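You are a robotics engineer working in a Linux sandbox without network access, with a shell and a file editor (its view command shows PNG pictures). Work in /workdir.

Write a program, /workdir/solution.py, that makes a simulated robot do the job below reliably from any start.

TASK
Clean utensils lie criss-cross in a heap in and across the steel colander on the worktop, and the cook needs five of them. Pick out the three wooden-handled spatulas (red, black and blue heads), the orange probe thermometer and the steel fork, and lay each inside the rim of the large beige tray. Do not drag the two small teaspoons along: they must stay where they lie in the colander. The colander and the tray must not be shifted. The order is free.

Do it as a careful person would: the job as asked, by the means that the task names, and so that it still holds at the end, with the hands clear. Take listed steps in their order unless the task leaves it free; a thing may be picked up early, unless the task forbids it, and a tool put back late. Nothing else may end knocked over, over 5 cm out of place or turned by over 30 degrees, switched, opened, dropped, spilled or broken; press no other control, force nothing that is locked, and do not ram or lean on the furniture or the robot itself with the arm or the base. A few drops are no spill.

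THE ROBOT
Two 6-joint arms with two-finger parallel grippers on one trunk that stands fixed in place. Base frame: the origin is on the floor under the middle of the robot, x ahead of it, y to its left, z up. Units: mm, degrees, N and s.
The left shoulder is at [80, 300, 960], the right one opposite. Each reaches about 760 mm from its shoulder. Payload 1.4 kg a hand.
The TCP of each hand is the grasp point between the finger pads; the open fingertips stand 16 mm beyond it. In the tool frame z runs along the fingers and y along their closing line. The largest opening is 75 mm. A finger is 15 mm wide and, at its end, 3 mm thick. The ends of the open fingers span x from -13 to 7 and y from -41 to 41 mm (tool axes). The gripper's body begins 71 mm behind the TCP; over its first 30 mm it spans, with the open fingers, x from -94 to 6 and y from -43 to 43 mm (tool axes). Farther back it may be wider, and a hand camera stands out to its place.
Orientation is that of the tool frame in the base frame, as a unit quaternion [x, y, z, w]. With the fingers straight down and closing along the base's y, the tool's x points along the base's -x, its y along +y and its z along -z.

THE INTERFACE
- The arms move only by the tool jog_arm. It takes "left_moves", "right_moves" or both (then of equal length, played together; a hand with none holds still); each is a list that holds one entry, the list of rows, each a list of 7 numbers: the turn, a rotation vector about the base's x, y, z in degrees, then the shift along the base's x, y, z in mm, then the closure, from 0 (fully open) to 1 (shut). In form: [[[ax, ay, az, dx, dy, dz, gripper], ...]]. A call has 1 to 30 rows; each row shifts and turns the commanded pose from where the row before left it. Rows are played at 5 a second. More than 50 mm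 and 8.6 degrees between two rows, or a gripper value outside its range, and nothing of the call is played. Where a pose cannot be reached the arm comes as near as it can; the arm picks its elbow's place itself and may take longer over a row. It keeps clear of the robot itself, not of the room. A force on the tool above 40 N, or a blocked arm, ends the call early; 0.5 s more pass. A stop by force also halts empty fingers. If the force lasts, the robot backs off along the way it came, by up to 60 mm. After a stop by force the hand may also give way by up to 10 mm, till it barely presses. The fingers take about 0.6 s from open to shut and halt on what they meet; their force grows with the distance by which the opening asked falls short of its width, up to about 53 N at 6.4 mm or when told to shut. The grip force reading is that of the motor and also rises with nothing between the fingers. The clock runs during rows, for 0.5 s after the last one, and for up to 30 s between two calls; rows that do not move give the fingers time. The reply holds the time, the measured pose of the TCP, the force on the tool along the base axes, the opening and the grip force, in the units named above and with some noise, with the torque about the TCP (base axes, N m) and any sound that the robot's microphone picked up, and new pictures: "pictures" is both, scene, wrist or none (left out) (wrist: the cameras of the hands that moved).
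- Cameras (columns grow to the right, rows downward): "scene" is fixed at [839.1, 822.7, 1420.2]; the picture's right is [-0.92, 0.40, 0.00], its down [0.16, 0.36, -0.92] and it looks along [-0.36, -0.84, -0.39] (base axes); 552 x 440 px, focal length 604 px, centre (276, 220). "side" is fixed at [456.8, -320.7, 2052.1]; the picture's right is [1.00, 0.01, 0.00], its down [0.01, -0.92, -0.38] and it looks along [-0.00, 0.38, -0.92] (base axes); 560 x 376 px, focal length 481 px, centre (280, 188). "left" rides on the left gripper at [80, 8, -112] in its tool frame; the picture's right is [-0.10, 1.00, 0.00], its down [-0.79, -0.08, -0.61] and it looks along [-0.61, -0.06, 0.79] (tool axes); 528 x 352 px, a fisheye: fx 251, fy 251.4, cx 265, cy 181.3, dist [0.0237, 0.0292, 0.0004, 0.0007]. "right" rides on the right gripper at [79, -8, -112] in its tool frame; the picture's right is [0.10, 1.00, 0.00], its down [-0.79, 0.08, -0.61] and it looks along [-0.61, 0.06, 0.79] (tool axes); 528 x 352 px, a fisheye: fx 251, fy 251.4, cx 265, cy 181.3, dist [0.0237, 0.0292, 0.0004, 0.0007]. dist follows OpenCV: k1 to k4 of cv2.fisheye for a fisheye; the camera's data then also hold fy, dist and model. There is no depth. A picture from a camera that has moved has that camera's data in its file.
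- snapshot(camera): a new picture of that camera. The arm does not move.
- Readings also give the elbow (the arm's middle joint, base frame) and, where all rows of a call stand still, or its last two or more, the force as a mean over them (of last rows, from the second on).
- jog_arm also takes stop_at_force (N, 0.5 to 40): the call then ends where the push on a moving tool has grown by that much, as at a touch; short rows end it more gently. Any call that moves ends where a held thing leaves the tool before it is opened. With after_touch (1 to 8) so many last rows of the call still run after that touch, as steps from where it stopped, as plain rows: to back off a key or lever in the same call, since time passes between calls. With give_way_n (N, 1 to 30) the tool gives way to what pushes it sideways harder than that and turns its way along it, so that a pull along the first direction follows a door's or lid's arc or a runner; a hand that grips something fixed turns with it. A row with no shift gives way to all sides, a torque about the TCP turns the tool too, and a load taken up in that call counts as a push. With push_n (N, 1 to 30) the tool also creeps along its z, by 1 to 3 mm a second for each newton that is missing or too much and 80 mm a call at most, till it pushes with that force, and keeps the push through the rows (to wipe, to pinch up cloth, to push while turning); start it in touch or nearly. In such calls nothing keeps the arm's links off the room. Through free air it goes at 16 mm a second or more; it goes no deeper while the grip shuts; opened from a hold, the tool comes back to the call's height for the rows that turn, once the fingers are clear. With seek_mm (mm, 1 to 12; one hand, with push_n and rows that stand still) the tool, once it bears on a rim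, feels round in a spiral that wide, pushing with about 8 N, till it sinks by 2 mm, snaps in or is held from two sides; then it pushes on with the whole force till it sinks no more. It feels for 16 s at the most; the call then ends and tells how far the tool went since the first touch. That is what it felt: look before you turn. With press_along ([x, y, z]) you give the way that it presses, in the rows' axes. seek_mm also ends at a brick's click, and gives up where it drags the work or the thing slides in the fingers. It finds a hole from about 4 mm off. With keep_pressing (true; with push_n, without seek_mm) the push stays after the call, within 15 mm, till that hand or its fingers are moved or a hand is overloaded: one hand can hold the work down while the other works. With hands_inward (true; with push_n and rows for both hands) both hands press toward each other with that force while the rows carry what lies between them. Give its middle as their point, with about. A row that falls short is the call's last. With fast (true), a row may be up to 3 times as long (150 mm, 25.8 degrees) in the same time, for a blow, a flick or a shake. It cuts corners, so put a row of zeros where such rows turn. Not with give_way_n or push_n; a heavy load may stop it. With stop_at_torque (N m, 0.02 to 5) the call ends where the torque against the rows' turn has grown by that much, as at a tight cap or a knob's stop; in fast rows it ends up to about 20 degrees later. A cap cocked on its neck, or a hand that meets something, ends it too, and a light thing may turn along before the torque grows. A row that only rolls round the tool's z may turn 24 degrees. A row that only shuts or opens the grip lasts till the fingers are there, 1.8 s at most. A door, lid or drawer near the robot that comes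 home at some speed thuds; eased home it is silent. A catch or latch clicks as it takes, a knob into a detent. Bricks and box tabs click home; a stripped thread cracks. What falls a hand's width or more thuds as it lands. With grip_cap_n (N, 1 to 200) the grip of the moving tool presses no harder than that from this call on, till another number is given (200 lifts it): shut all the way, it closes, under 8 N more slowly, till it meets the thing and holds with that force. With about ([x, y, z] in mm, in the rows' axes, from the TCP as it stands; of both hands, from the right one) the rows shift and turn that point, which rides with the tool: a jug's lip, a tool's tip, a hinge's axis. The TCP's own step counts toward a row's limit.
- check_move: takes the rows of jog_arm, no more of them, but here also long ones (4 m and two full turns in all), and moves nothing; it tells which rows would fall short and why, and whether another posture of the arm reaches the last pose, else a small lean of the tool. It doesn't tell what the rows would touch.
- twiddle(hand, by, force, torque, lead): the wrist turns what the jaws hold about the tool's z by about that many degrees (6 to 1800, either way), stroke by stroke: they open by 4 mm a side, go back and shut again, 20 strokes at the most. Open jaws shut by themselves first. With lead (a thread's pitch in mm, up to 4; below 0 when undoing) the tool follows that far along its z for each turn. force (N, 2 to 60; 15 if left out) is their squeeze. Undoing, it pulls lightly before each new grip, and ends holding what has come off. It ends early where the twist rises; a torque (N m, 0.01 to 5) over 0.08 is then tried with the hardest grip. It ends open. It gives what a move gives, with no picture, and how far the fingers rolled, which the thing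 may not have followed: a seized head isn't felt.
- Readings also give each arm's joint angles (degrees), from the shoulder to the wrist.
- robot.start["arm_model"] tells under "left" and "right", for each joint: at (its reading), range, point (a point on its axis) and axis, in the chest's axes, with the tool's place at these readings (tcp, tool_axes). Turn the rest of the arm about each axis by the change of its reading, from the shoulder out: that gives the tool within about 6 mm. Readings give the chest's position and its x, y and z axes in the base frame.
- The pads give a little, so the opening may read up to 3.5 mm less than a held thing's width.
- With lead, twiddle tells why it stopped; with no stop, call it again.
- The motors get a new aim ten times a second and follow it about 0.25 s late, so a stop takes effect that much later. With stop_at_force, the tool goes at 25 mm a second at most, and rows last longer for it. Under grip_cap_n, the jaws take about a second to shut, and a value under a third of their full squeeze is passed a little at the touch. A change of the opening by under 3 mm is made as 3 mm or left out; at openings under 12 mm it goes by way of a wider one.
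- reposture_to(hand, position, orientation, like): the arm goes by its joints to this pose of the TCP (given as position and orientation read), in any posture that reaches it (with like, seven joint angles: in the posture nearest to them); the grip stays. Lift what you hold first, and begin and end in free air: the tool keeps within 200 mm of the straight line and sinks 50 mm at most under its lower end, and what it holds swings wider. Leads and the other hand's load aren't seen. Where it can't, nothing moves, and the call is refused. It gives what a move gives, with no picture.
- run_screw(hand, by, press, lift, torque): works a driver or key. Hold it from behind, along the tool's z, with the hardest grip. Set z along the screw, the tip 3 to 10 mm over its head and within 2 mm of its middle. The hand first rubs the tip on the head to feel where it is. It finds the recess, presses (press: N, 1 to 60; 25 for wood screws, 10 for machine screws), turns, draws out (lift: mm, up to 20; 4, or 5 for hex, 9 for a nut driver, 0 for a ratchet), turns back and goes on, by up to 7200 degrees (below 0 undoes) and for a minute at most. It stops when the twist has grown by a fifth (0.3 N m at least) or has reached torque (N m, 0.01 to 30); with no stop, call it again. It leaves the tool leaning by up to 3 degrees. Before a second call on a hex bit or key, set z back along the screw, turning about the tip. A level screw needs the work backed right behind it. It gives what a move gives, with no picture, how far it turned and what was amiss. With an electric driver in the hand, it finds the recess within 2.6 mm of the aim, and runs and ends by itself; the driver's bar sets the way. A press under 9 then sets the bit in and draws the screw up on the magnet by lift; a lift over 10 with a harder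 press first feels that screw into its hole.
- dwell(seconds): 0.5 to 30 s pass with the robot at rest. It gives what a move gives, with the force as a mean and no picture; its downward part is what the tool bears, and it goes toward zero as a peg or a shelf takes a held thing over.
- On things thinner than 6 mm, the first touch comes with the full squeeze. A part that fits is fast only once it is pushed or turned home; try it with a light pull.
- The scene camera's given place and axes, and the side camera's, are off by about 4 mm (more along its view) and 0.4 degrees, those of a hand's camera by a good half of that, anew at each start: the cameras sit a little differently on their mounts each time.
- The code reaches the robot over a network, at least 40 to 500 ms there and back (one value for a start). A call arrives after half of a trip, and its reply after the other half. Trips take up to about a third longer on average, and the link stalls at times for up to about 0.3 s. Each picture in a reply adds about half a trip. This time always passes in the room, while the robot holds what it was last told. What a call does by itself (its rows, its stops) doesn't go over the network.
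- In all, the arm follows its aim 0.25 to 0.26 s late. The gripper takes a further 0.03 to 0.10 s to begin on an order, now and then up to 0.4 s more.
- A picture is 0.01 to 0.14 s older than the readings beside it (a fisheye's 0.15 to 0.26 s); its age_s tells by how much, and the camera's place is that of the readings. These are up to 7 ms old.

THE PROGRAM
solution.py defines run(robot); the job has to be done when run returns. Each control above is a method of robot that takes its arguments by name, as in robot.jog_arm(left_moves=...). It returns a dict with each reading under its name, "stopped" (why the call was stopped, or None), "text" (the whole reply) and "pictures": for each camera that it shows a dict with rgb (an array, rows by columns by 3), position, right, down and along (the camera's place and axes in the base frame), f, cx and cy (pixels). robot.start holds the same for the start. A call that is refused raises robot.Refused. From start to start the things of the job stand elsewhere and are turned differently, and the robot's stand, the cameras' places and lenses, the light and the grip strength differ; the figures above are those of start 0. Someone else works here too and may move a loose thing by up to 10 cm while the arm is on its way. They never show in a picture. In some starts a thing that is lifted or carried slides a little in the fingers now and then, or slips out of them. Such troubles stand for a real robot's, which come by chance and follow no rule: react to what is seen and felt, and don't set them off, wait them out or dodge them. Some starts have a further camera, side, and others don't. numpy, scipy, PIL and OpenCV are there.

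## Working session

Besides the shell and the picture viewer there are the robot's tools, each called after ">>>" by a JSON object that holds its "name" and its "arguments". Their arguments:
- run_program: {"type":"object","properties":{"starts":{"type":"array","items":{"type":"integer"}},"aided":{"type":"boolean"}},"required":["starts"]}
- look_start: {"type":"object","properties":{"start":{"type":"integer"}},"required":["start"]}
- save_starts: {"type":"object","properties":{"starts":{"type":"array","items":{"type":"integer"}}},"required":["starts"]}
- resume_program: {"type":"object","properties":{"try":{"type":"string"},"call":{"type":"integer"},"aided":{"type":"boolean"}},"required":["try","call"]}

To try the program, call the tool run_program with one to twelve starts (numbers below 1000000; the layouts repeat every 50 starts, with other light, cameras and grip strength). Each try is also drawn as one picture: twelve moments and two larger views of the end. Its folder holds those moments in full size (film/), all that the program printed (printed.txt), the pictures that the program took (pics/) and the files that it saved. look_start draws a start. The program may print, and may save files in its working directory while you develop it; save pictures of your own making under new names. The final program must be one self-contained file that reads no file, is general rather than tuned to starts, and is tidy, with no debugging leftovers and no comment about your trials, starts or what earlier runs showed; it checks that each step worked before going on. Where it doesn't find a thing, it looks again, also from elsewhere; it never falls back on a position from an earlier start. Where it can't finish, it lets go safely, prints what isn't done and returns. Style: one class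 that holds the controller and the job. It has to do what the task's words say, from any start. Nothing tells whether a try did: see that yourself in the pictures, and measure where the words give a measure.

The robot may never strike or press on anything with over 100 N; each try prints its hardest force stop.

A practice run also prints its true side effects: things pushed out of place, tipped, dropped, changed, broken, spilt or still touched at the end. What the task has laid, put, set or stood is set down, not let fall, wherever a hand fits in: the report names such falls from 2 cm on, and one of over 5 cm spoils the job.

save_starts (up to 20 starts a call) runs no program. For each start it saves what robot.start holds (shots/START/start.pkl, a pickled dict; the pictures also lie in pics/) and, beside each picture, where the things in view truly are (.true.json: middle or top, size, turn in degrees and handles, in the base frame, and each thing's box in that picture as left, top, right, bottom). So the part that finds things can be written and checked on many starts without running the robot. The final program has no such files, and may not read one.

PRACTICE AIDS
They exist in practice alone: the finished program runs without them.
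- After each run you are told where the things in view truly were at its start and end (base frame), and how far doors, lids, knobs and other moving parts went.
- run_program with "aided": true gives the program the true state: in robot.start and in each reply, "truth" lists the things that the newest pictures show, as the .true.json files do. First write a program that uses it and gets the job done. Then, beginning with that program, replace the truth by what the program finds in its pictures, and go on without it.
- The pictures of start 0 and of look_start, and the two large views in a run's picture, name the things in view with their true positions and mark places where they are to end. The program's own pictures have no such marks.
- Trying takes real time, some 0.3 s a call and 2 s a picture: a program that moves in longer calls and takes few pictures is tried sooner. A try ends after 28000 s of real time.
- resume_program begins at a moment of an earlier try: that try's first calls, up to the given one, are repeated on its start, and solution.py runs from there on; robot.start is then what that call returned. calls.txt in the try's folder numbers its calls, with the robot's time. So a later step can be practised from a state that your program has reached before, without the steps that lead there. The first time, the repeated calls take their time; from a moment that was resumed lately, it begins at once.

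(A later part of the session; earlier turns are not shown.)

```bash
cd /workdir/dev; cat src/c_see.py src/ba_vis.py
```

```text
    # Seeing.

    def camera_pose(self, view, errors):
        if view.camera not in SIDE:
            return nudge(view.given, errors)
        mount = self.mounts[view.camera] @ frame(errors[..., 18:21], rotation(errors[..., 21:]))
        return true_forward(view.camera, view.joints, errors)[0] @ mount

    def camera_jacobian(self, view):
        """The camera's twist for a change of each of its errors."""
        errors, steps = self.errors[view.camera], ERRORS[view.camera] / 20
        return twist_between(self.camera_pose(view, errors), self.camera_pose(view, errors + np.diag(steps))).T / steps

    def make_view(self, camera, picture):
        image = cv2.GaussianBlur(picture['rgb'].astype(np.float32), (0, 0), 0.6)
        view = SimpleNamespace(camera=camera, lens=picture, image=image, maps=feature_maps(image), given=picture_pose(picture),
                               joints=self.joints(camera) if camera in SIDE else None, patches={})
        view.pose = self.camera_pose(view, self.errors[camera])
        robot = np.zeros(image.shape[:2], np.uint8)
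        for hand in SIDE:
            spheres = moved(invert(view.pose), self.arm_spheres(hand, self.joints(hand), self.gap(hand)))
            ranges = np.linalg.norm(spheres[:, :3], axis=-1)
            radii = picture['f'] * (spheres[:, 3] + (2.5 if hand == camera else 6)) / ranges
            for pixel, radius, ahead in zip(project(picture, spheres[:, :3]), radii, spheres[:, 2] > spheres[:, 3] + 30):
                if ahead:
                    cv2.circle(robot, tuple(np.clip(pixel, -9999, 9999).astype(int)), int(radius + 1), 1, -1)
        view.free = 1 - cv2.morphologyEx(robot, cv2.MORPH_CLOSE, np.ones((9, 9), np.uint8))
        view.free[:4], view.free[-4:], view.free[:, :4], view.free[:, -4:] = 0, 0, 0, 0
        return view

    def contour(self, view, part, poses):
        """A slab's edge at these poses: its points, their pixels, and the pixel step for 1 mm outward."""
        local = (invert(view.pose) @ poses).astype(np.float32)
        edge, outward = silhouette(*part, invert(local)[..., :3, 3].astype(np.float32))
        pixels = project(view.lens, apply(local, edge))
        return apply(poses.astype(np.float32), edge), pixels, project(view.lens, apply(local, edge + outward)) - pixels

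    def uncovered(self, view, name):
        """The part of a picture that isn't taken by the robot or by a utensil that is nearer or easier to find."""
        mask = view.free.copy()
        for other in UTENSILS:
            if other == name or other not in self.pose:
                continue
            easier = name not in (RED, BLUE) and UTENSILS.index(other) < list(SHAPES).index(name)
            if easier or name in self.pose and in_front(view.pose[:3, 3], self.pose[other], self.pose[name]):
                for part in template(other, 10):
                    _, pixels, steps = self.contour(view, part, self.pose[other])
                    if np.abs(pixels).max() < 2000:
                        cv2.fillPoly(mask, [(pixels + 2.5 * steps).astype(np.int32)], 0)
        return mask.astype(np.float32)

    def seen(self, view, name, mask, points, pixels):
        visible = sample(mask, pixels) > 0.99
        if name != COLANDER and COLANDER in self.pose:
            visible &= ~behind_bowl(self.pose[COLANDER], view.pose[:3, 3], points)
        return visible

    def evidence(self, name, poses, views, masks, blur):
        """For each pose, how much of the thing's outline the views confirm, and how much they could show."""
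        support, shown = np.zeros((2, len(poses)))
        for view, mask in zip(views, masks):
            scale = view.lens['f'] / np.median(np.linalg.norm(poses[:, :3, 3] - view.pose[:3, 3], axis=-1))
            width = max(blur * scale, 0.7 + blur / 6)
            parts = template(name, 24 if blur > 3 else 12)
            for part, share in zip(parts, SHARES[name]):
                slab = part[0]
                points, pixels, steps = self.contour(view, part, poses)
                if slab.kind in COLOURS:
                    colour = blurred(view, slab.kind, width)
                    value = sample(colour, pixels - min(2.5 + blur, slab.half - 2) * steps)
                    value -= (0.3 if slab.kind == 'black' else 0.8) * sample(colour, pixels + (2.5 + 1.5 * blur) * steps)
                else:
                    value = facing(sample(blurred(view, 'edge', width), pixels), steps)
                visible = self.seen(view, name, mask, points, pixels)
                support += share * (value * visible).mean(-1)
                shown += share * visible.mean(-1)
            if name in MARKS:
                kind, marks = MARKS[name]
                points = apply(poses.astype(np.float32), np.float32(marks[:, :3]))
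                pixels = pixels_of(view, points)
                value = sample(blurred(view, kind, width), pixels)
                if kind == 'edge':
                    value = np.maximum(-facing(value, pixels_of(view, points + poses[:, None, :3, 0]) - pixels), 0)
                support += (value * self.seen(view, name, mask, points, pixels)) @ marks[:, 3]
        return support, shown

    def search(self, name, views, seeds, blur):
        """Climbs from seed poses to the one that the views confirm best."""
        masks = [self.uncovered(view, name) for view in views]
        loose = np.array([1, 1, 1, 0.02, 0.008, 0.008]) if name in UTENSILS else np.array([1, 1, 0.5, 0, 0, 0.005])
        poses, count = seeds, 900 if len(seeds) > 1000 else 300
        while True:
            parts = [self.evidence(name, poses[k:k + 5000], views, masks, blur) for k in range(0, len(poses), 5000)]
            support, shown = np.concatenate(parts, -1)
            scores = support - CHANCE[name] / (0.7 + blur / 4) * shown - self.implausibility(name, poses)
            order = np.argsort(-scores)
            if blur < 1.3:
                k = order[0]
                return SimpleNamespace(pose=poses[k], score=scores[k], quality=support[k] / (shown[k] + 0.1), shown=shown[k])
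            blur *= 0.8
            parents = poses[order[(self.rng.random(count) ** 2 * min(count / 10, len(poses))).astype(int)]]
            twists = self.rng.normal(0, blur * loose, (count, 6)) * self.rng.random((count, 1))
            poses = parents @ frame(twists[:, :3], rotation(twists[:, 3:]))

    def implausibility(self, name, poses):
        """Things lie on or just over the worktop, and most likely upright."""
        height = poses[:, 2, 3] - WORKTOP
        if name not in UTENSILS:
            return ((height - (TRAY_FLOOR if name == TRAY else COLANDER_HEIGHT + 10)) / 80) ** 2
        return 0.1 * poses[:, 2, 1] ** 2 + (np.minimum(height, 0) / 30) ** 2

    def seeds(self, name, views):
        """Poses all over the worktop at which a thing may lie."""
        if name == COLANDER:
            x, y, z = grid(np.arange(300, 860, 10), np.arange(-600, 601, 10), WORKTOP + COLANDER_HEIGHT + np.array([0, 16]))
            return shift(x, y, z)
        if name == TRAY:
            x, y, heading = grid(np.arange(350, 780, 16), np.arange(-640, 641, 16), np.arange(-90, 90, 7.5))
            return shift(x, y, WORKTOP + TRAY_FLOOR) @ turn('z', heading)
        if name == FORK:
            heading, pitch, roll, x, y = self.rng.uniform((0, -45, -25, -170, -170), (360, 45, 25, 170, 170), (30000, 5)).T
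            if np.linalg.norm((self.spot - self.pose[COLANDER][:3, 3])[:2]) > BOWL_RADIUS / 2:
                return shift(self.spot[0] + x, self.spot[1] + y, WORKTOP + 10) @ turn('z', heading)
            return (self.pose[COLANDER] @ turn('z', heading) @ turn('y', pitch) @ turn('x', roll) @ shift(z=-FORK_SAG))[:12000]
        slab = SHAPES[name][1 if name in (RED, BLUE) else 0]
        points = self.rng.uniform(*WORKSPACE, (200000, 3)).astype(np.float32)
        votes = np.zeros(len(points))
        for view in views:
            pixels = pixels_of(view, points)
            votes += (sample(blurred(view, slab.kind, 3), pixels) - 0.3) * sample(self.uncovered(view, name), pixels)
        points = points[self.rng.choice(np.argsort(-votes - 0.3 * self.rng.random(len(votes)))[:1000], 15000)]
        heading, along = self.rng.uniform((0, slab.x0 + 25), (360, slab.x1 - 25), (len(points), 2)).T
        return frame(points) @ turn('z', heading) @ turn('y', self.rng.normal(0, 15, len(points))) @ shift(-along)

    def measure(self, view, name, mask, width):
        """Matches a thing's outline with the picture's edges: points, pixel normals, offsets and weights."""
        found = []
        for part in template(name, 7):
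            points, pixels, steps = self.contour(view, part, self.pose[name])
            visible = self.seen(view, name, mask, points, pixels)
            if visible.any():
                normals, scale = unit(steps[visible]), np.maximum(np.linalg.norm(steps[visible], axis=-1), 1)[:, None]
                offsets = np.arange(-int(5 * width * scale.max()) - 6, int(5 * width * scale.max()) + 7) / 2
                probes = pixels[visible, None] + offsets[:, None] * normals[:, None]
                along = normals[:, None, ::-1] * np.float32([1.2, -1.2])
                profile = sum(sample(view.image, probes + k * along) for k in (-1, 0, 1)) / 3
                slope = np.linalg.norm(profile[:, 4:-2] - profile[:, 2:-4], axis=-1)
                before, here, after = slope[:, :-2], slope[:, 1:-1], slope[:, 2:]
                peak = (here >= before) & (here > after) & (sample(mask, probes[:, 4:-4]) > 0.99)
                offsets = offsets[4:-4] + peak * 0.25 * (after - before) / np.maximum(2 * here - after - before, 1e-3)
                weights = peak * here**2 / (here**2 + 12**2) * np.exp(-0.5 * (offsets / (width * scale)) ** 2)
                if part[0].kind in COLOURS:
                    colour = sample(view.maps[part[0].kind], probes)
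                    weights *= np.clip(colour[:, :-8] - colour[:, 8:] * (part[0].kind != 'black'), 0, 1)
                total = weights.sum(-1)
                found.append((points[visible], normals, (weights * offsets).sum(-1) / (total + 1e-9),
                              total / (total + 0.3) / (1.5 * width * scale[:, 0]) ** 2))
        return [np.concatenate(column) for column in zip(*found)]

    def measure_patch(self, view, name, mask, width):
        """The same for the middle of a utensil's patch of colour."""
        if name not in view.patches:
            return []
        points = apply(self.pose[name], PATCHES[name][1][None])
        offsets = view.patches[name] - project(view.lens, apply(invert(view.pose), points))[0]
        noise = 8 * view.lens['f'] / np.linalg.norm(points - view.pose[:3, 3])
        return points.repeat(2, 0), np.eye(2), offsets, np.full(2, 1 / (noise**2 + offsets @ offsets / width))

    def find_patch(self, name, views):
        """Matches a utensil's patch of colour across views whose cameras may still be off by degrees."""
        kind, middle = PATCHES[name]
        points, votes, matches = self.rng.uniform(*WORKSPACE, (100000, 3)), 0, []
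        for view in views:
            patches = cv2.morphologyEx((view.maps[kind] > 0.5) * view.free, cv2.MORPH_CLOSE, np.ones((7, 7), np.uint8))
            _, _, stats, centres = cv2.connectedComponentsWithStats(patches)
            large = 1 + np.argsort(-stats[1:, cv2.CC_STAT_AREA])[:6]
            local = apply(invert(view.pose), points)
            area = stats[large, cv2.CC_STAT_AREA] * (local**2).sum(-1, keepdims=True) / view.lens['f'] ** 2
            spread = view.lens['f'] * (0.08 if view.camera in SIDE else 0.02)
            miss = ((project(view.lens, local)[:, None] - centres[large]) ** 2).sum(-1) / spread**2
            fits = np.exp(-(miss + np.log(area / 2200) ** 2) / 2)
            votes = votes + fits.max(-1, initial=0)
            matches.append((fits, centres[large]))
        best = np.argmax(votes)
        for view, (fits, centres) in zip(views, matches):
            view.patches.pop(name, None)
            if fits[best].max(initial=0) > 0.08:
                view.patches[name] = centres[fits[best].argmax()]
        return frame(points[best] - middle) if sum(name in view.patches for view in views) >= 2 else None

    def update(self, views, names, measure, widths):
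        """One iterated filter step on the errors of arms and cameras and the poses of the things."""
        size, errors, poses = len(self.covariance), dict(self.errors), dict(self.pose)
        prior = block_diag(np.linalg.inv(self.covariance), *[np.diag(VIEW_ERRORS**-2.0)] * len(views))
        masks = [{name: self.uncovered(view, name) for name in names} for view in views]
        change = np.zeros(len(prior))
        for width in widths:
            normal, gradient = prior.copy(), -prior @ change
            for k, view in enumerate(views):
                camera, own = self.camera_jacobian(view), size + 6 * k + np.arange(6)
                for name in names:
                    match = measure(view, name, masks[k][name], width)
                    if not match:
                        continue
                    points, normals, offsets, weights = match
                    probes = project(view.lens, apply(invert(view.pose), points + 0.1 * np.eye(4, 3)[:, None]))
                    pull = 10 * ((probes[:3] - probes[3]) * normals).sum(-1).T
                    by_camera = -np.hstack([pull, np.cross(points - view.pose[:3, 3], pull)])
                    rows = np.hstack([by_camera @ camera, by_camera, pull, np.cross(points - self.pose[name][:3, 3], pull)])
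                    columns = np.r_[self.block[view.camera], own, self.block[name]]
                    normal[np.ix_(columns, columns)] += rows.T @ (rows * weights[:, None])
                    gradient[columns] += rows.T @ (weights * offsets)
            change += np.linalg.solve(normal, gradient)
            self.errors = {camera: errors[camera] + change[self.block[camera]] for camera in errors}
            self.pose = {name: nudge(poses[name], change[self.block[name]]) for name in poses}
            for view, own in zip(views, change[size:].reshape(-1, 6)):
                view.pose = nudge(self.camera_pose(view, self.errors[view.camera]), own)
        self.covariance = np.linalg.inv(normal)[:size, :size]

    def assume(self, name, pose, spread=None):
        """Starts a thing's estimate anew, with a spread that is given in its own axes."""
        block, axes = self.block[name], block_diag(pose[:3, :3], pose[:3, :3])
        self.pose[name] = pose
        self.covariance[block], self.covariance[:, block] = 0, 0
        self.covariance[np.ix_(block, block)] = axes * (NEW_SPREAD[name] if spread is None else spread) ** 2 @ axes.T

    def loosen(self, names, millimetres):
        for name in names:
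            self.covariance[self.block[name], self.block[name]] += (NEW_SPREAD[name] / 15 * millimetres) ** 2

    def look(self, cameras):
        """Takes pictures once the arms stand still."""
        self.state = self.robot.dwell(seconds=0.5)
        return [self.make_view(camera, self.robot.snapshot(camera=camera)['pictures'][camera]) for camera in cameras]

    def register(self, views):
        """Ties views from arms that aren't calibrated yet to one another by the utensils' patches of colour."""
        for name in PATCHES:
            pose = self.find_patch(name, views)
            if pose is not None:
                self.assume(name, pose, np.r_[60, 60, 60, 0.01, 0.01, 0.01])
        self.update(views, list(self.pose), self.measure_patch, (100, 100, 30, 10, 3, 3))
        places = {name: apply(pose, PATCHES[name][1][None])[0] for name, pose in self.pose.items()}
        self.pose = {}
        return places

    def judge(self, name, views, pose):
        support, shown = self.evidence(name, pose[None], views, [self.uncovered(view, name) for view in views], 1.2)
        return SimpleNamespace(pose=pose, score=support[0] - CHANCE[name] * shown[0], quality=support[0] / (shown[0] + 0.1), shown=shown[0])

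    def locate(self, name, views, expected, wanted):
        """Whether the views confirm a thing, or None if they don't show it. A wanted one is looked for elsewhere."""
        old = self.judge(name, views, expected[name]) if name in expected else None
        if old and old.shown < 0.4:
            return None
        if wanted and (not old or old.quality < CHANCE[name] + 0.25):
            found = []
            if old:
                twists = self.rng.normal(0, NEW_SPREAD[name], (1500, 6)) * self.rng.random((1500, 1))
                found.append(self.search(name, views, old.pose @ frame(twists[:, :3], rotation(twists[:, 3:])), 5))
            if not (self.held and self.held.name == name) and (not old or found[0].quality < CHANCE[name] + 0.25):
                found.append(self.search(name, views, self.seeds(name, views), 8))
            new = max(found, key=lambda result: result.score)
            if new.quality > CHANCE[name] + 0.15 and new.shown > 0.5 and (not old or new.score > old.score + 0.12 * old.shown):
                if old and name not in UTENSILS:
                    self.carry_along(name, new.pose, expected)
                self.assume(name, new.pose)
                return True
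        return bool(old and old.quality > CHANCE[name])

    def carry_along(self, container, pose, expected):
        """Shifts the estimates of what lies in a container that has turned up elsewhere."""
        for name in UTENSILS:
            if (name in self.pose and not (self.held and self.held.name == name)
                    and np.linalg.norm((self.pose[name] - self.pose[container])[:3, 3]) < COLANDER_REACH):
                expected[name] = pose @ invert(self.pose[container]) @ self.pose[name]
                self.assume(name, expected[name])

    def digest(self, views, wanted=()):
        """Brings all estimates up to date, and tells for each thing whether the views confirm it."""
        self.loosen([name for name in self.pose if name in UTENSILS], 0.7)
        self.loosen([name for name in self.pose if name not in UTENSILS], 0.3)
        if self.held:
            self.assume(self.held.name, self.tool(self.held.hand) @ invert(self.held.hold), HELD_SPREAD)
        saved = self.errors, self.pose, self.covariance
        self.update(views, list(self.pose), self.measure, (4, 3, 2.2, 1.6, 1.2))
        expected = self.pose
        self.errors, self.pose, self.covariance = saved
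        order = sorted(SHAPES, key=lambda name: name in UTENSILS or name not in expected)
        seen = {name: self.locate(name, views, expected, name in wanted) for name in order if name in expected or name in wanted}
        self.update(views, [name for name in seen if seen[name]], self.measure, (4, 3, 2.2, 1.6, 1.2, 1, 1))
        if self.held and seen[self.held.name]:
            self.held.hold = invert(self.pose[self.held.name]) @ self.tool(self.held.hand)
        return seen


def outline(slab, spacing):
    """Points round a slab at half its height, and their outward normals."""
    centres = np.array([(slab.x1, slab.half), (slab.x0, slab.half), (slab.x0, -slab.half), (slab.x1, -slab.half)])
    centres = centres - slab.corner * np.array([(1, 1), (-1, 1), (-1, -1), (1, -1)])
    corner = np.arange(8) // 2
    lengths = np.linalg.norm(np.diff(centres[np.r_[corner, 0]], axis=0), axis=-1) + np.tile((slab.corner * np.pi / 2, 0), 4)
    marks = np.r_[0, np.cumsum(lengths + 1e-6)]
    count = int(marks[-1] / spacing) + 1
    steps = (np.arange(count) + 0.5) * marks[-1] / count
    angles = np.interp(steps, marks, (np.arange(9) + 1) // 2 * np.pi / 2)
    normals = np.stack([np.cos(angles), np.sin(angles), 0 * angles], -1)
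    spine = [np.interp(steps, marks, centres[np.r_[corner, 0], k]) for k in (0, 1)]
    return np.stack(spine + [0 * steps + (slab.z0 + slab.z1) / 2], -1) + slab.corner * normals, normals


@cache
def template(name, spacing):
    """For each slab of a thing, the part of its outline that no other slab covers."""
    parts = []
    for slab in SHAPES[name]:
        points, normals = outline(slab, spacing * (2.5 if slab.kind == 'rim' else 1))
        bare = np.ones(len(points), bool)
        for other in SHAPES[name]:
            if other is not slab and slab.kind != 'rim':
                bare &= beyond_outline(other, points) > 1
        parts.append((slab, points[bare].astype(np.float32), normals[bare].astype(np.float32)))
    return parts


def silhouette(slab, points, normals, eye):
    """Moves outline points to where an eye sees the slab's edge; gives them with the surface's normals."""
    sight = eye[..., None, :] - points
    toward = (normals * sight).sum(-1) * np.sign(sight[..., 2])
    outward = normals * np.abs(sight[..., 2:])
    outward[..., 2] = -toward
    outward = unit(outward)
    edge = points + slab.edge * (outward - normals)
    edge[..., 2] += np.sign(outward[..., 2]) * ((slab.z1 - slab.z0) / 2 - slab.edge)
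    return edge, outward


def project(lens, points):
    """Pixels of points that are given in the camera's frame."""
    x, y, z = np.moveaxis(points, -1, 0)
    if lens.get('model') == 'fisheye':
        radius = np.sqrt(x * x + y * y + 1e-9)
        angle = np.arctan2(radius, z)
        square, k = angle * angle, [float(term) for term in lens['dist']]
        scale = angle * (1 + square * (k[0] + square * (k[1] + square * (k[2] + square * k[3])))) / radius
    else:
        scale = 1 / np.maximum(z, 1)
    return np.stack([float(lens['f']) * scale * x + float(lens['cx']),
                     float(lens.get('fy', lens['f'])) * scale * y + float(lens['cy'])], -1)


def pixels_of(view, points):
    return project(view.lens, apply(invert(view.pose).astype(np.float32), points.astype(np.float32)))


def sample(image, pixels):
    flat = pixels.reshape(-1, 2).astype(np.float32) - 0.5
    rows = np.resize(flat, (len(flat) // 512 + 1, 512, 2))
    values = cv2.remap(image, rows, None, cv2.INTER_LINEAR).reshape((-1,) + image.shape[2:])
    return values[:len(flat)].reshape(pixels.shape[:-1] + image.shape[2:])


def feature_maps(image):
    """How much each pixel looks like each colour, and its edge as a vector of twice the normal's angle."""
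    logs = np.log(image + 8)
    chroma = logs[..., :2] - logs[..., 1:]
    pale = (image.min(-1) >= np.percentile(image.min(-1), 70)) & (image.max(-1) < 250) & (np.abs(chroma).max(-1) < 0.3)
    if pale.any():
        chroma = chroma - 0.8 * np.median(chroma[pale], 0)
    maps = {kind: np.exp(-(((chroma - centre) ** 2).sum(-1) / spread**2) ** 2 / 8) for kind, (centre, spread) in COLOURS.items()}
    maps['black'] /= 1 + np.exp((image.max(-1) - 115) / 15)
    dx, dy = (cv2.Scharr(np.sqrt(image + 8), -1, *order, scale=1 / 32) for order in ((1, 0), (0, 1)))
    xx, xy, yy = (cv2.GaussianBlur((a * b).mean(-1), (0, 0), 0.8) for a, b in ((dx, dx), (dx, dy), (dy, dy)))
    maps['edge'] = np.stack([xx - yy, 2 * xy], -1) / (xx + yy + 0.1**2)[..., None]
    maps['busy'] = np.maximum(np.linalg.norm(maps['edge'], axis=-1), image.max(-1) < 70)
    return {kind: values.astype(np.float32) for kind, values in maps.items()}


def blurred(view, kind, pixels):
    level = int(round(2 * np.log2(max(pixels, 0.5))))
    if (kind, level) not in view.maps:
        view.maps[kind, level] = cv2.GaussianBlur(view.maps[kind], (0, 0), 2 ** (level / 2))
    return view.maps[kind, level]


def facing(edge, normals):
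    """How well a picture's edges agree with these normals, from -1 to 1."""
    x, y = np.moveaxis(unit(normals), -1, 0)
    return edge[..., 0] * (x * x - y * y) + edge[..., 1] * 2 * x * y


def in_front(eye, one, other):
    """Whether one utensil is nearer to an eye than another, where they are seen closest together."""
    these, those = (apply(pose, np.linspace((-130, 0, 0), (130, 0, 0), 60)) - eye for pose in (one, other))
    i, k = np.divmod((unit(these) @ unit(those).T).argmax(), 60)
    return these[i] @ these[i] < those[k] @ those[k]


def behind_bowl(colander, eye, points):
    """Whether the colander's wall lies between an eye and these points."""
    start, ray = points - colander[:3, 3].astype(points.dtype), unit(eye.astype(points.dtype) - points)
    middle = -(start * ray).sum(-1)
    half = np.sqrt(np.maximum(middle**2 + BOWL_RADIUS**2 - (start * start).sum(-1), 0))
    return np.any([(half > 0) & (way > 8) & (start[..., 2] + way * ray[..., 2] < 2)
                   for way in (middle - half, middle + half)], 0)
```

```bash
cd /workdir/dev; cat src/d_plan.py
```

```text
    # Planning.

    def tool(self, hand, joints=None):
        """True pose of the TCP at these joint readings, or at the present ones."""
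        return true_forward(hand, self.joints(hand) if joints is None else joints, self.errors[hand])[0]

    def readings_for(self, hand, poses):
        """Joint readings that truly bring the TCP to these poses, and the reach to spare."""
        errors = self.errors[hand]
        joints, reach = inverse(hand, invert(root_error(hand, errors)) @ poses @ frame(-errors[15:18]))
        return joints - joint_errors(joints - errors[:6], errors), reach

    def solve(self, hand, poses):
        """Joint readings for these poses, and their slack, below 0 if out of reach."""
        joints, reach = self.readings_for(hand, poses)
        free = np.minimum(joints - JOINT_LIMITS[:, 0], JOINT_LIMITS[:, 1] - joints).min(-1)
        return joints, np.minimum(free - 2, reach / 2 - 1.5)

    def eased(self, hand, poses):
        """These poses, with the fingers tipped outward by the few degrees that a stretched arm may need."""
        joints, reach = self.readings_for(hand, poses)
        across = arm_plane(-SIDE[hand] * np.radians(joints[..., 0]))[1]
        tip = np.clip(SPARE_REACH - reach, 0, 25)[..., None] / (WRIST + WRIST_TO_TCP[2])
        return nudge(poses, np.concatenate([0 * across, -tip * across], -1))

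    def arm_spheres(self, hand, joints, gap, load=None):
        pose, links = true_forward(hand, joints, self.errors[hand])
        spheres = gripper_spheres(gap) if load is None else np.vstack([gripper_spheres(gap), load])
        steps = np.linspace(0, 3, 13)[2:, None]
        centres = np.maximum(1 - np.abs(steps - np.arange(4)), 0) @ links
        arm = np.concatenate([centres, np.full(centres.shape[:-1] + (1,), 46.0)], -1)
        return np.concatenate([moved(pose, spheres), arm], -2)

    def clearance(self, spheres, skip=(), ground=np.inf):
        """Smallest gap between each set of spheres and the scene, whose ground is no higher than given."""
        points = spheres[..., :3].astype(np.float32)
        if TRAY not in self.pose or COLANDER not in self.pose:
            return (points[..., 2] - spheres[..., 3] - np.where(points[..., 0] > 230, WORKTOP + HEAP_HEIGHT, 0)).min(-1)
        local = {name: apply(invert(pose).astype(np.float32), points) for name, pose in self.pose.items()
                 if name not in skip}
        floor, stand = self.pose[TRAY][2, 3], self.pose[COLANDER][2, 3] - COLANDER_HEIGHT
        by_colander = np.hypot(local[COLANDER][..., 0], local[COLANDER][..., 1]) < 2 * COLANDER_REACH
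        level = np.minimum(np.where(by_colander, max(stand, floor + 5), floor + 5), ground)
        over_tray = beyond_outline(SHAPES[TRAY][0], local[TRAY]) < 0
        gaps = np.where(over_tray, local[TRAY][..., 2], points[..., 2] - level)
        for name in local:
            gaps = np.minimum(gaps, distance(name, local[name]))
        return (gaps - spheres[..., 3]).min(-1)

    def lowest(self, name):
        spheres = moved(self.pose[name], utensil_spheres(name))
        return (spheres[:, 2] - spheres[:, 3]).min()

    def grasps(self, hand, name, grip):
        """Ways to take a utensil where it lies: the tool's pose in its frame before and after closing, and the cost."""
        low = np.array([grip.first, -grip.roll, -grip.skew, -30, -1])
        high = np.array([grip.last, grip.roll, grip.skew, 90, 9])
        tries = np.c_[self.rng.uniform(low, high, (15000, 5)), self.rng.choice((0, 180), 15000)]
        ground, found = self.lowest(name), np.zeros((0, 8))
        for spread in (0.08, 0.05, 0.03, 0.02, 0.01, 0):
            tries = tries[self.solve(hand, self.pose[name] @ hold_pose(*tries.T))[1] > 0][:700]
            if len(tries):
                poses = self.pose[name] @ hold_pose(*tries.T)
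                stages = self.eased(hand, np.stack([backed_off(poses, APPROACH / 3), backed_off(poses, APPROACH), shift(z=LIFT) @ poses]))
                joints, slack = self.solve(hand, np.concatenate([poses[None], stages]))
                room = self.clearance(self.arm_spheres(hand, joints[:3], opening(grip.width)), ground=ground).min(0)
                costs = hold_costs(name, grip, *tries.T) + 12 * shortfall(room, 9) + shortfall(slack[0], 3)
                found = np.vstack([found, np.c_[tries, costs + 100 * (slack.min(0) < 0), room]])
            if not len(found):
                break
            tries = found[self.rng.choice(np.argsort(found[:, 6])[:30], 900), :6]
            tries[:, :5] = np.clip(self.rng.normal(tries[:, :5], spread * (high - low)), low, high)
        found = found[(found[:, 6] < 100) & (found[:, 7] > 0)]
        found = found[np.argsort(found[:, 6] + 5 * self.rng.random(len(found)))[:300]]
        along, roll, skew, lean, depth, flip, costs, _ = found.T
        return hold_pose(along, roll, skew, lean, depth, flip), hold_pose(along, roll, 0, lean, depth, flip), costs

    def slots(self, name):
        """Level poses on the tray's floor for a utensil, with their costs. Spatulas keep to three lanes."""
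        spheres, long = utensil_spheres(name), name not in (THERMOMETER, FORK)
        headings = np.add.outer((0, 180), np.arange(-12, 13, 3)) if long else np.arange(0, 360, 10)
        x, y, heading = grid(np.arange(-84, 85, 14), np.arange(-100, 101, 4), headings)
        slots = shift(x, y) @ turn('z', heading)
        inside = -(beyond_outline(SHAPES[TRAY][0], apply(slots, spheres[:, :3])) + spheres[:, 3]).max(-1) - TRAY_WALL
        able = inside > 2
        slots, inside, y, askew = self.pose[TRAY] @ slots[able], inside[able], y[able], np.abs(np.sin(np.radians(heading[able])))
        costs = 4 * shortfall(inside, 10) + 2 * askew
        if long:
            away = unit((self.pose[TRAY] - self.pose[COLANDER])[:3, 3] * [1, 1, 0])
            costs += (80 - (slots - self.pose[TRAY])[:, :3, 3] @ away) / 50
            costs += np.minimum((np.abs(y[:, None] - TRAY_LANES).min(-1) / 5) ** 2 + (askew / 0.05) ** 2, 10)
            costs += 4 * ((np.abs(y) < 40) & (slots[:, 0, 0] < 0))
        lying = moved(slots @ shift(z=-SHAPES[name][0].z0), utensil_spheres(name, 1 if name == THERMOMETER else 2))
        height = np.zeros(len(slots))
        for other in UTENSILS:
            if other in self.pose and other != name:
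                room = (distance(other, apply(invert(self.pose[other]), lying[..., :3])) - lying[..., 3]).min(-1)
                costs += np.where(room < 3, 100 if other == THERMOMETER else 20, 3 * shortfall(room, 12))
                height = np.where(room < 3, np.maximum(height, 2 * SHAPES[other][0].z1), height)
        return slots @ shift(z=height), costs

    def placement(self, hand, name, width, holds, costs):
        """The cheapest way to lay a utensil down from one of these holds.

        The hand may come down steeper or flatter than it holds the utensil, which then pivots between the
        pads as its lower end meets the floor."""
        index, bank, pivot = grid(np.arange(len(holds)), np.arange(-28, 29, 7), np.arange(-48, 49, 8))
        roll = bank - roll_of(holds)[index]
        rests = turn('x', roll) @ holds[index] @ pivoted(pivot)
        fingers, load = gripper_spheres(release_gap(width)), utensil_spheres(name)
        height = np.maximum(TIP_GAP + depth_below(rests, fingers), depth_below(turn('x', roll), load))
        fall = height + SHAPES[name][0].z0
        costs = (costs[index] + (bank / 22) ** 2 + np.minimum((roll / 20) ** 2, 8) + np.abs(pivot) / 16 + (pivot != 0)
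                 + np.minimum((np.maximum(fall - 11, 0) / 2.5) ** 2, fall / 2))
        rests = shift(z=height) @ rests
        tips = np.array([(SHAPES[name][0].x0, 0, 0), (SHAPES[name][1].x1, 0, 0)])
        swings = apply(invert(holds[index] @ pivoted(pivot)), tips) - apply(invert(holds[index]), tips)
        end = (swings @ rests[:, 2, :3, None])[..., 0].argmax(-1)
        swing = swings[np.arange(len(end)), end]
        slots, slot_costs = self.slots(name)
        if not len(costs):
            return None
        rest = self.rng.choice(len(costs), 100000, p=softmin(costs, 2.5))
        slot = self.rng.choice(len(slots), len(rest), p=softmin(slot_costs, 3.0))
        rest, slot = np.divmod(np.unique(rest * len(slots) + slot), len(slots))
        poses = slots[slot] @ rests[rest]
        hovers = shift(z=HOVER) @ poses @ frame(swing[rest])
        joints, slack = self.solve(hand, np.stack([poses, hovers, backed_off(poses, APPROACH)]))
        slack = slack.min(0)
        totals = costs[rest] + slot_costs[slot] + 2 * shortfall(slack, 7)
        if self.held:
            totals += np.linalg.norm((joints[1] - self.joints(hand)) * JOINT_WEIGHTS, axis=-1).clip(0, 100) / 40
        order = np.argsort(np.where(slack > 0, totals, np.inf))[:min((slack > 0).sum(), 8000)]
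        best = None
        for batch in (order[k:k + 400] for k in range(0, len(order), 400)):
            if best and totals[batch[0]] >= best.cost:
                break
            spheres = self.arm_spheres(hand, joints[:2, batch], release_gap(width))
            spheres[..., 2] += 6 * (spheres[..., 3] < 3.5)
            room = self.clearance(spheres, skip=[name]).min(0)
            final = np.where(room > 3, totals[batch] + 10 * shortfall(room, 8), np.inf)
            if final.min() < (best.cost if best else np.inf):
                k = batch[final.argmin()]
                best = SimpleNamespace(cost=final.min(), index=index[rest[k]], pose=poses[k], hover=hovers[k], pivot=pivot[rest[k]],
                                       tip=tips[end[rest[k]]],
                                       slot=slots[slot[k]], dbg=(bank[rest[k]], roll[rest[k]], fall[rest[k]], costs[rest[k]], slot_costs[slot[k]], slack[k], room[final.argmin()]))
        return best

    def plan_pick(self, name):
        """The cheapest grasp, counting what it takes to lay the utensil down from it or to hand it over."""
        plans = []
        for hand in SIDE:
            for grip in GRIPS[name]:
                entries, holds, costs = self.grasps(hand, name, grip)
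                if len(costs) and costs.min() < min([plan.cost for plan in plans], default=np.inf):
                    direct = self.placement(hand, name, grip.width, holds, costs)
                    cost, k = (direct.cost, direct.index) if direct else (100 + costs.min(), costs.argmin())
                    for j in np.r_[costs.argmin(), self.rng.choice(len(costs), 4)]:
                        if costs[j] + HANDOVER_COST < min([cost] + [plan.cost for plan in plans]):
                            swap = self.plan_handover(hand, name, holds[j], grip.width)
                            if swap and costs[j] + swap.cost < cost:
                                cost, k = costs[j] + swap.cost, j
                                break
                    plans.append(SimpleNamespace(hand=hand, cost=cost, entry=entries[k], hold=holds[k], width=grip.width, dbg=costs[k]))
        return min(plans, key=lambda plan: plan.cost, default=None)

    def plan_handover(self, giver, name, held, width):
        """Where the hands can meet, and how the other one takes the utensil so that it can lay it down."""
        plans = []
        for grip in GRIPS[name]:
            if not plans or plans[0].cost > HANDOVER_COST + grip.cost + 2:
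                plans += filter(None, [self.plan_meeting(giver, name, held, width, grip)])
        return min(plans, key=lambda plan: plan.cost, default=None)

    def plan_meeting(self, giver, name, held, width, grip):
        taker, count = OTHER[giver], 60000
        along, roll, lean, flip = grid(np.linspace(grip.first, grip.last, 9), (-20, 0, 20), np.arange(-20, 71, 10), (0, 180))
        holds = hold_pose(along, roll, 0, lean, PAD_DEPTH - 1, flip)
        fingers = moved(held, gripper_spheres(width + 16))
        apart = np.min([sphere_gap(moved(backed_off(holds, way), gripper_spheres(opening(grip.width))), fingers) for way in (0, APPROACH)], 0)
        insecure = hold_costs(name, grip, along, roll, 0, lean, PAD_DEPTH - 1, flip) + 4 * shortfall(apart, 50)
        appeal = insecure + ((lean - 33) / 15) ** 2 + 100 * (apart < 10)
        if appeal.min() > 50:
            return None
        index = self.rng.choice(len(holds), count, p=softmin(appeal, 2.0))
        middle = self.pose[TRAY][:3, 3] + [-30, 30, 170]
        offset, tilt = self.rng.normal(0, (90, 130, 45), (count, 3)), self.rng.normal(0, 20, (2, count))
        meetings = frame(middle + offset) @ turn('z', self.rng.uniform(0, 360, count)) @ turn('y', tilt[0]) @ turn('x', tilt[1])
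        giving, spare = self.solve(giver, meetings @ held)
        taking, slack = self.solve(taker, np.stack([meetings @ holds[index], backed_off(meetings @ holds[index], APPROACH)]))
        slack = np.minimum(spare, slack.min(0))
        costs = insecure[index] + 6 * shortfall(slack, 12) + ((offset / (150, 200, 150)) ** 2).sum(-1) + ((tilt / 40) ** 2).sum(0)
        k = np.argsort(np.where(slack > 3, costs, np.inf))[:min((slack > 3).sum(), 1000)]
        if not len(k):
            return None
        one = self.arm_spheres(giver, giving[k], width + 16, moved(invert(held), utensil_spheres(name)))
        two = self.arm_spheres(taker, taking[1, k], opening(grip.width))
        room = np.minimum(self.clearance(one, skip=[name]), self.clearance(two, skip=[name]))
        k = k[(room > 30) & (sphere_gap(one, two) > 8)]
        k = k[np.unique(index[k], return_index=True)[1]]
        place = self.placement(taker, name, grip.width, holds[index[k]], costs[k])
        if place is None:
            return None
        k = k[place.index]
        return SimpleNamespace(hand=taker, cost=place.cost + HANDOVER_COST - 2, entry=holds[index[k]], hold=holds[index[k]],
                               width=grip.width, meeting=giving[k], dbg=(meetings[k, :3, 3], apart[index[k]], slack[k]))

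    def room(self, hand, joints):
        """Clearance of an arm and its load at these joint readings, also from the other arm."""
        holding = self.held and self.held.hand == hand
        load = moved(invert(self.held.hold), utensil_spheres(self.held.name)) if holding else None
        spheres = self.arm_spheres(hand, joints, self.gap(hand), load)
        room = self.clearance(spheres, skip=[self.held.name] if holding else ())
        other = self.arm_spheres(OTHER[hand], self.joints(OTHER[hand]), self.gap(OTHER[hand]))
        return np.minimum(room, sphere_gap(spheres.astype(np.float32), other[other[:, 3] > 8].astype(np.float32)))

    def route(self, hand, goal):
        """Joint readings at the corners of a clear way to the goal."""
        ends = np.stack([self.joints(hand), goal])
        first, last = self.room(hand, ends)
        blend = np.maximum(1 - np.abs(np.linspace(0, 3, 31)[:, None] - np.arange(4)), 0)
        paths = np.linspace(*ends, 4)[None]
        for spread in (20, 20, 12, 12, 6, 6, 0):
            joints = blend @ paths
            way = np.cumsum(np.linalg.norm(np.diff(joints, axis=1, prepend=joints[:, :1]) * JOINT_WEIGHTS * 3, axis=-1), -1)
            need = np.minimum(MARGIN, np.minimum(first + 0.2 * way, last + 0.2 * (way[:, -1:] - way)))
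            room = self.room(hand, joints)
            lack = np.maximum(need - room, 0)
            order = np.argsort(way[:, -1] / 30 + lack.sum(-1) + 3 * lack.max(-1))
            if lack[order[0]].max() < 2 and (len(paths) == 1 or spread < 20) or not spread:
                break
            paths = paths[np.r_[order[0], self.rng.choice(order[:6], 59)]]
            noise = self.rng.normal(0, spread, (59, 2, 6)) * self.rng.random((59, 1, 1)) + self.rng.normal(0, spread / 2, (59, 1, 6))
            paths[1:, 1:3] += noise / JOINT_WEIGHTS
            paths[1:, 1:3] = np.clip(paths[1:, 1:3], JOINT_LIMITS[:, 0] + [4, 4, 28, 4, 4, 4], JOINT_LIMITS[:, 1] - 4)
        if room[order[0]].min() < min(first - 1, last - 1, 8):
            raise RuntimeError('no clear way for the %s arm' % hand)
        return paths[order[0], 1:]

    def vantage(self, hand, target, reach, before=()):
        """Joint readings at which the hand's camera looks down on a point, from another side than before."""
        low, high = JOINT_LIMITS[:, 0] + [70, 40, 28, 5, 10, 5], JOINT_LIMITS[:, 1] - [90, 20, 30, 5, 10, 5]
        tries = self.rng.uniform(low, high, (40000, 6))
        for spread in (8, 4, 0):
            cameras = self.tool(hand, tries) @ self.mounts[hand]
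            sight, local = target - cameras[:, :3, 3], apply(invert(cameras), target[None])[:, 0]
            across, down = np.degrees(np.arctan2(local[:, :2], local[:, 2:])).T
            costs = ((across / 15) ** 2 + ((down + 22) / 6) ** 2 + (np.log(np.linalg.norm(sight, axis=-1) / reach) / 0.2) ** 2
                     + 12 * (1 + unit(sight)[:, 2]) + np.linalg.norm((tries - self.joints(hand)) * JOINT_WEIGHTS, axis=-1) / 150)
            for view in before:
                costs += 4 * np.exp(((unit(sight) @ unit(target - view.pose[:3, 3])) - 1) / 0.08)
            best = np.argsort(costs)[:400]
            wrists = forward(hand, tries[best])[0][:, :3, 3]
            costs = costs[best] + np.maximum(MARGIN + 10 - self.room(hand, tries[best]), 0) + np.maximum(220 - wrists[:, 0], 0)
            best = tries[best[np.argsort(costs)[:20]]]
            tries = np.clip(self.rng.normal(best, spread / JOINT_WEIGHTS, (200, 20, 6)).reshape(-1, 6), low, high)
        return best[0]

    def refuge(self):
        """Joint readings at which the held utensil comes as near as it can to the tray's floor."""
        hand, low, high = self.held.hand, JOINT_LIMITS[:, 0] + [4, 4, 28, 4, 4, 4], JOINT_LIMITS[:, 1] - 4
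        tries = self.rng.uniform(low, high, (60000, 6))
        for spread in (16, 12, 12, 8, 8, 6, 4, 3, 2, 1, 0):
            ends = apply(invert(self.pose[TRAY]) @ self.tool(hand, tries) @ invert(self.held.hold), np.array([(-100.0, 0, 0), (100, 0, 0)]))
            costs = np.maximum(np.linalg.norm(ends[..., :2].mean(-2), axis=-1), 40) + 2 * np.abs(ends[..., 2]).max(-1)
            best = np.argsort(costs)[:500]
            costs = costs[best] + 8 * np.maximum(4 - self.room(hand, tries[best]), 0)
            best = tries[best[np.argsort(costs)[:20]]]
            tries = np.clip(np.vstack([best, *self.rng.normal(best, spread / JOINT_WEIGHTS, (24, 20, 6))]), low, high)
        return best[0]
```

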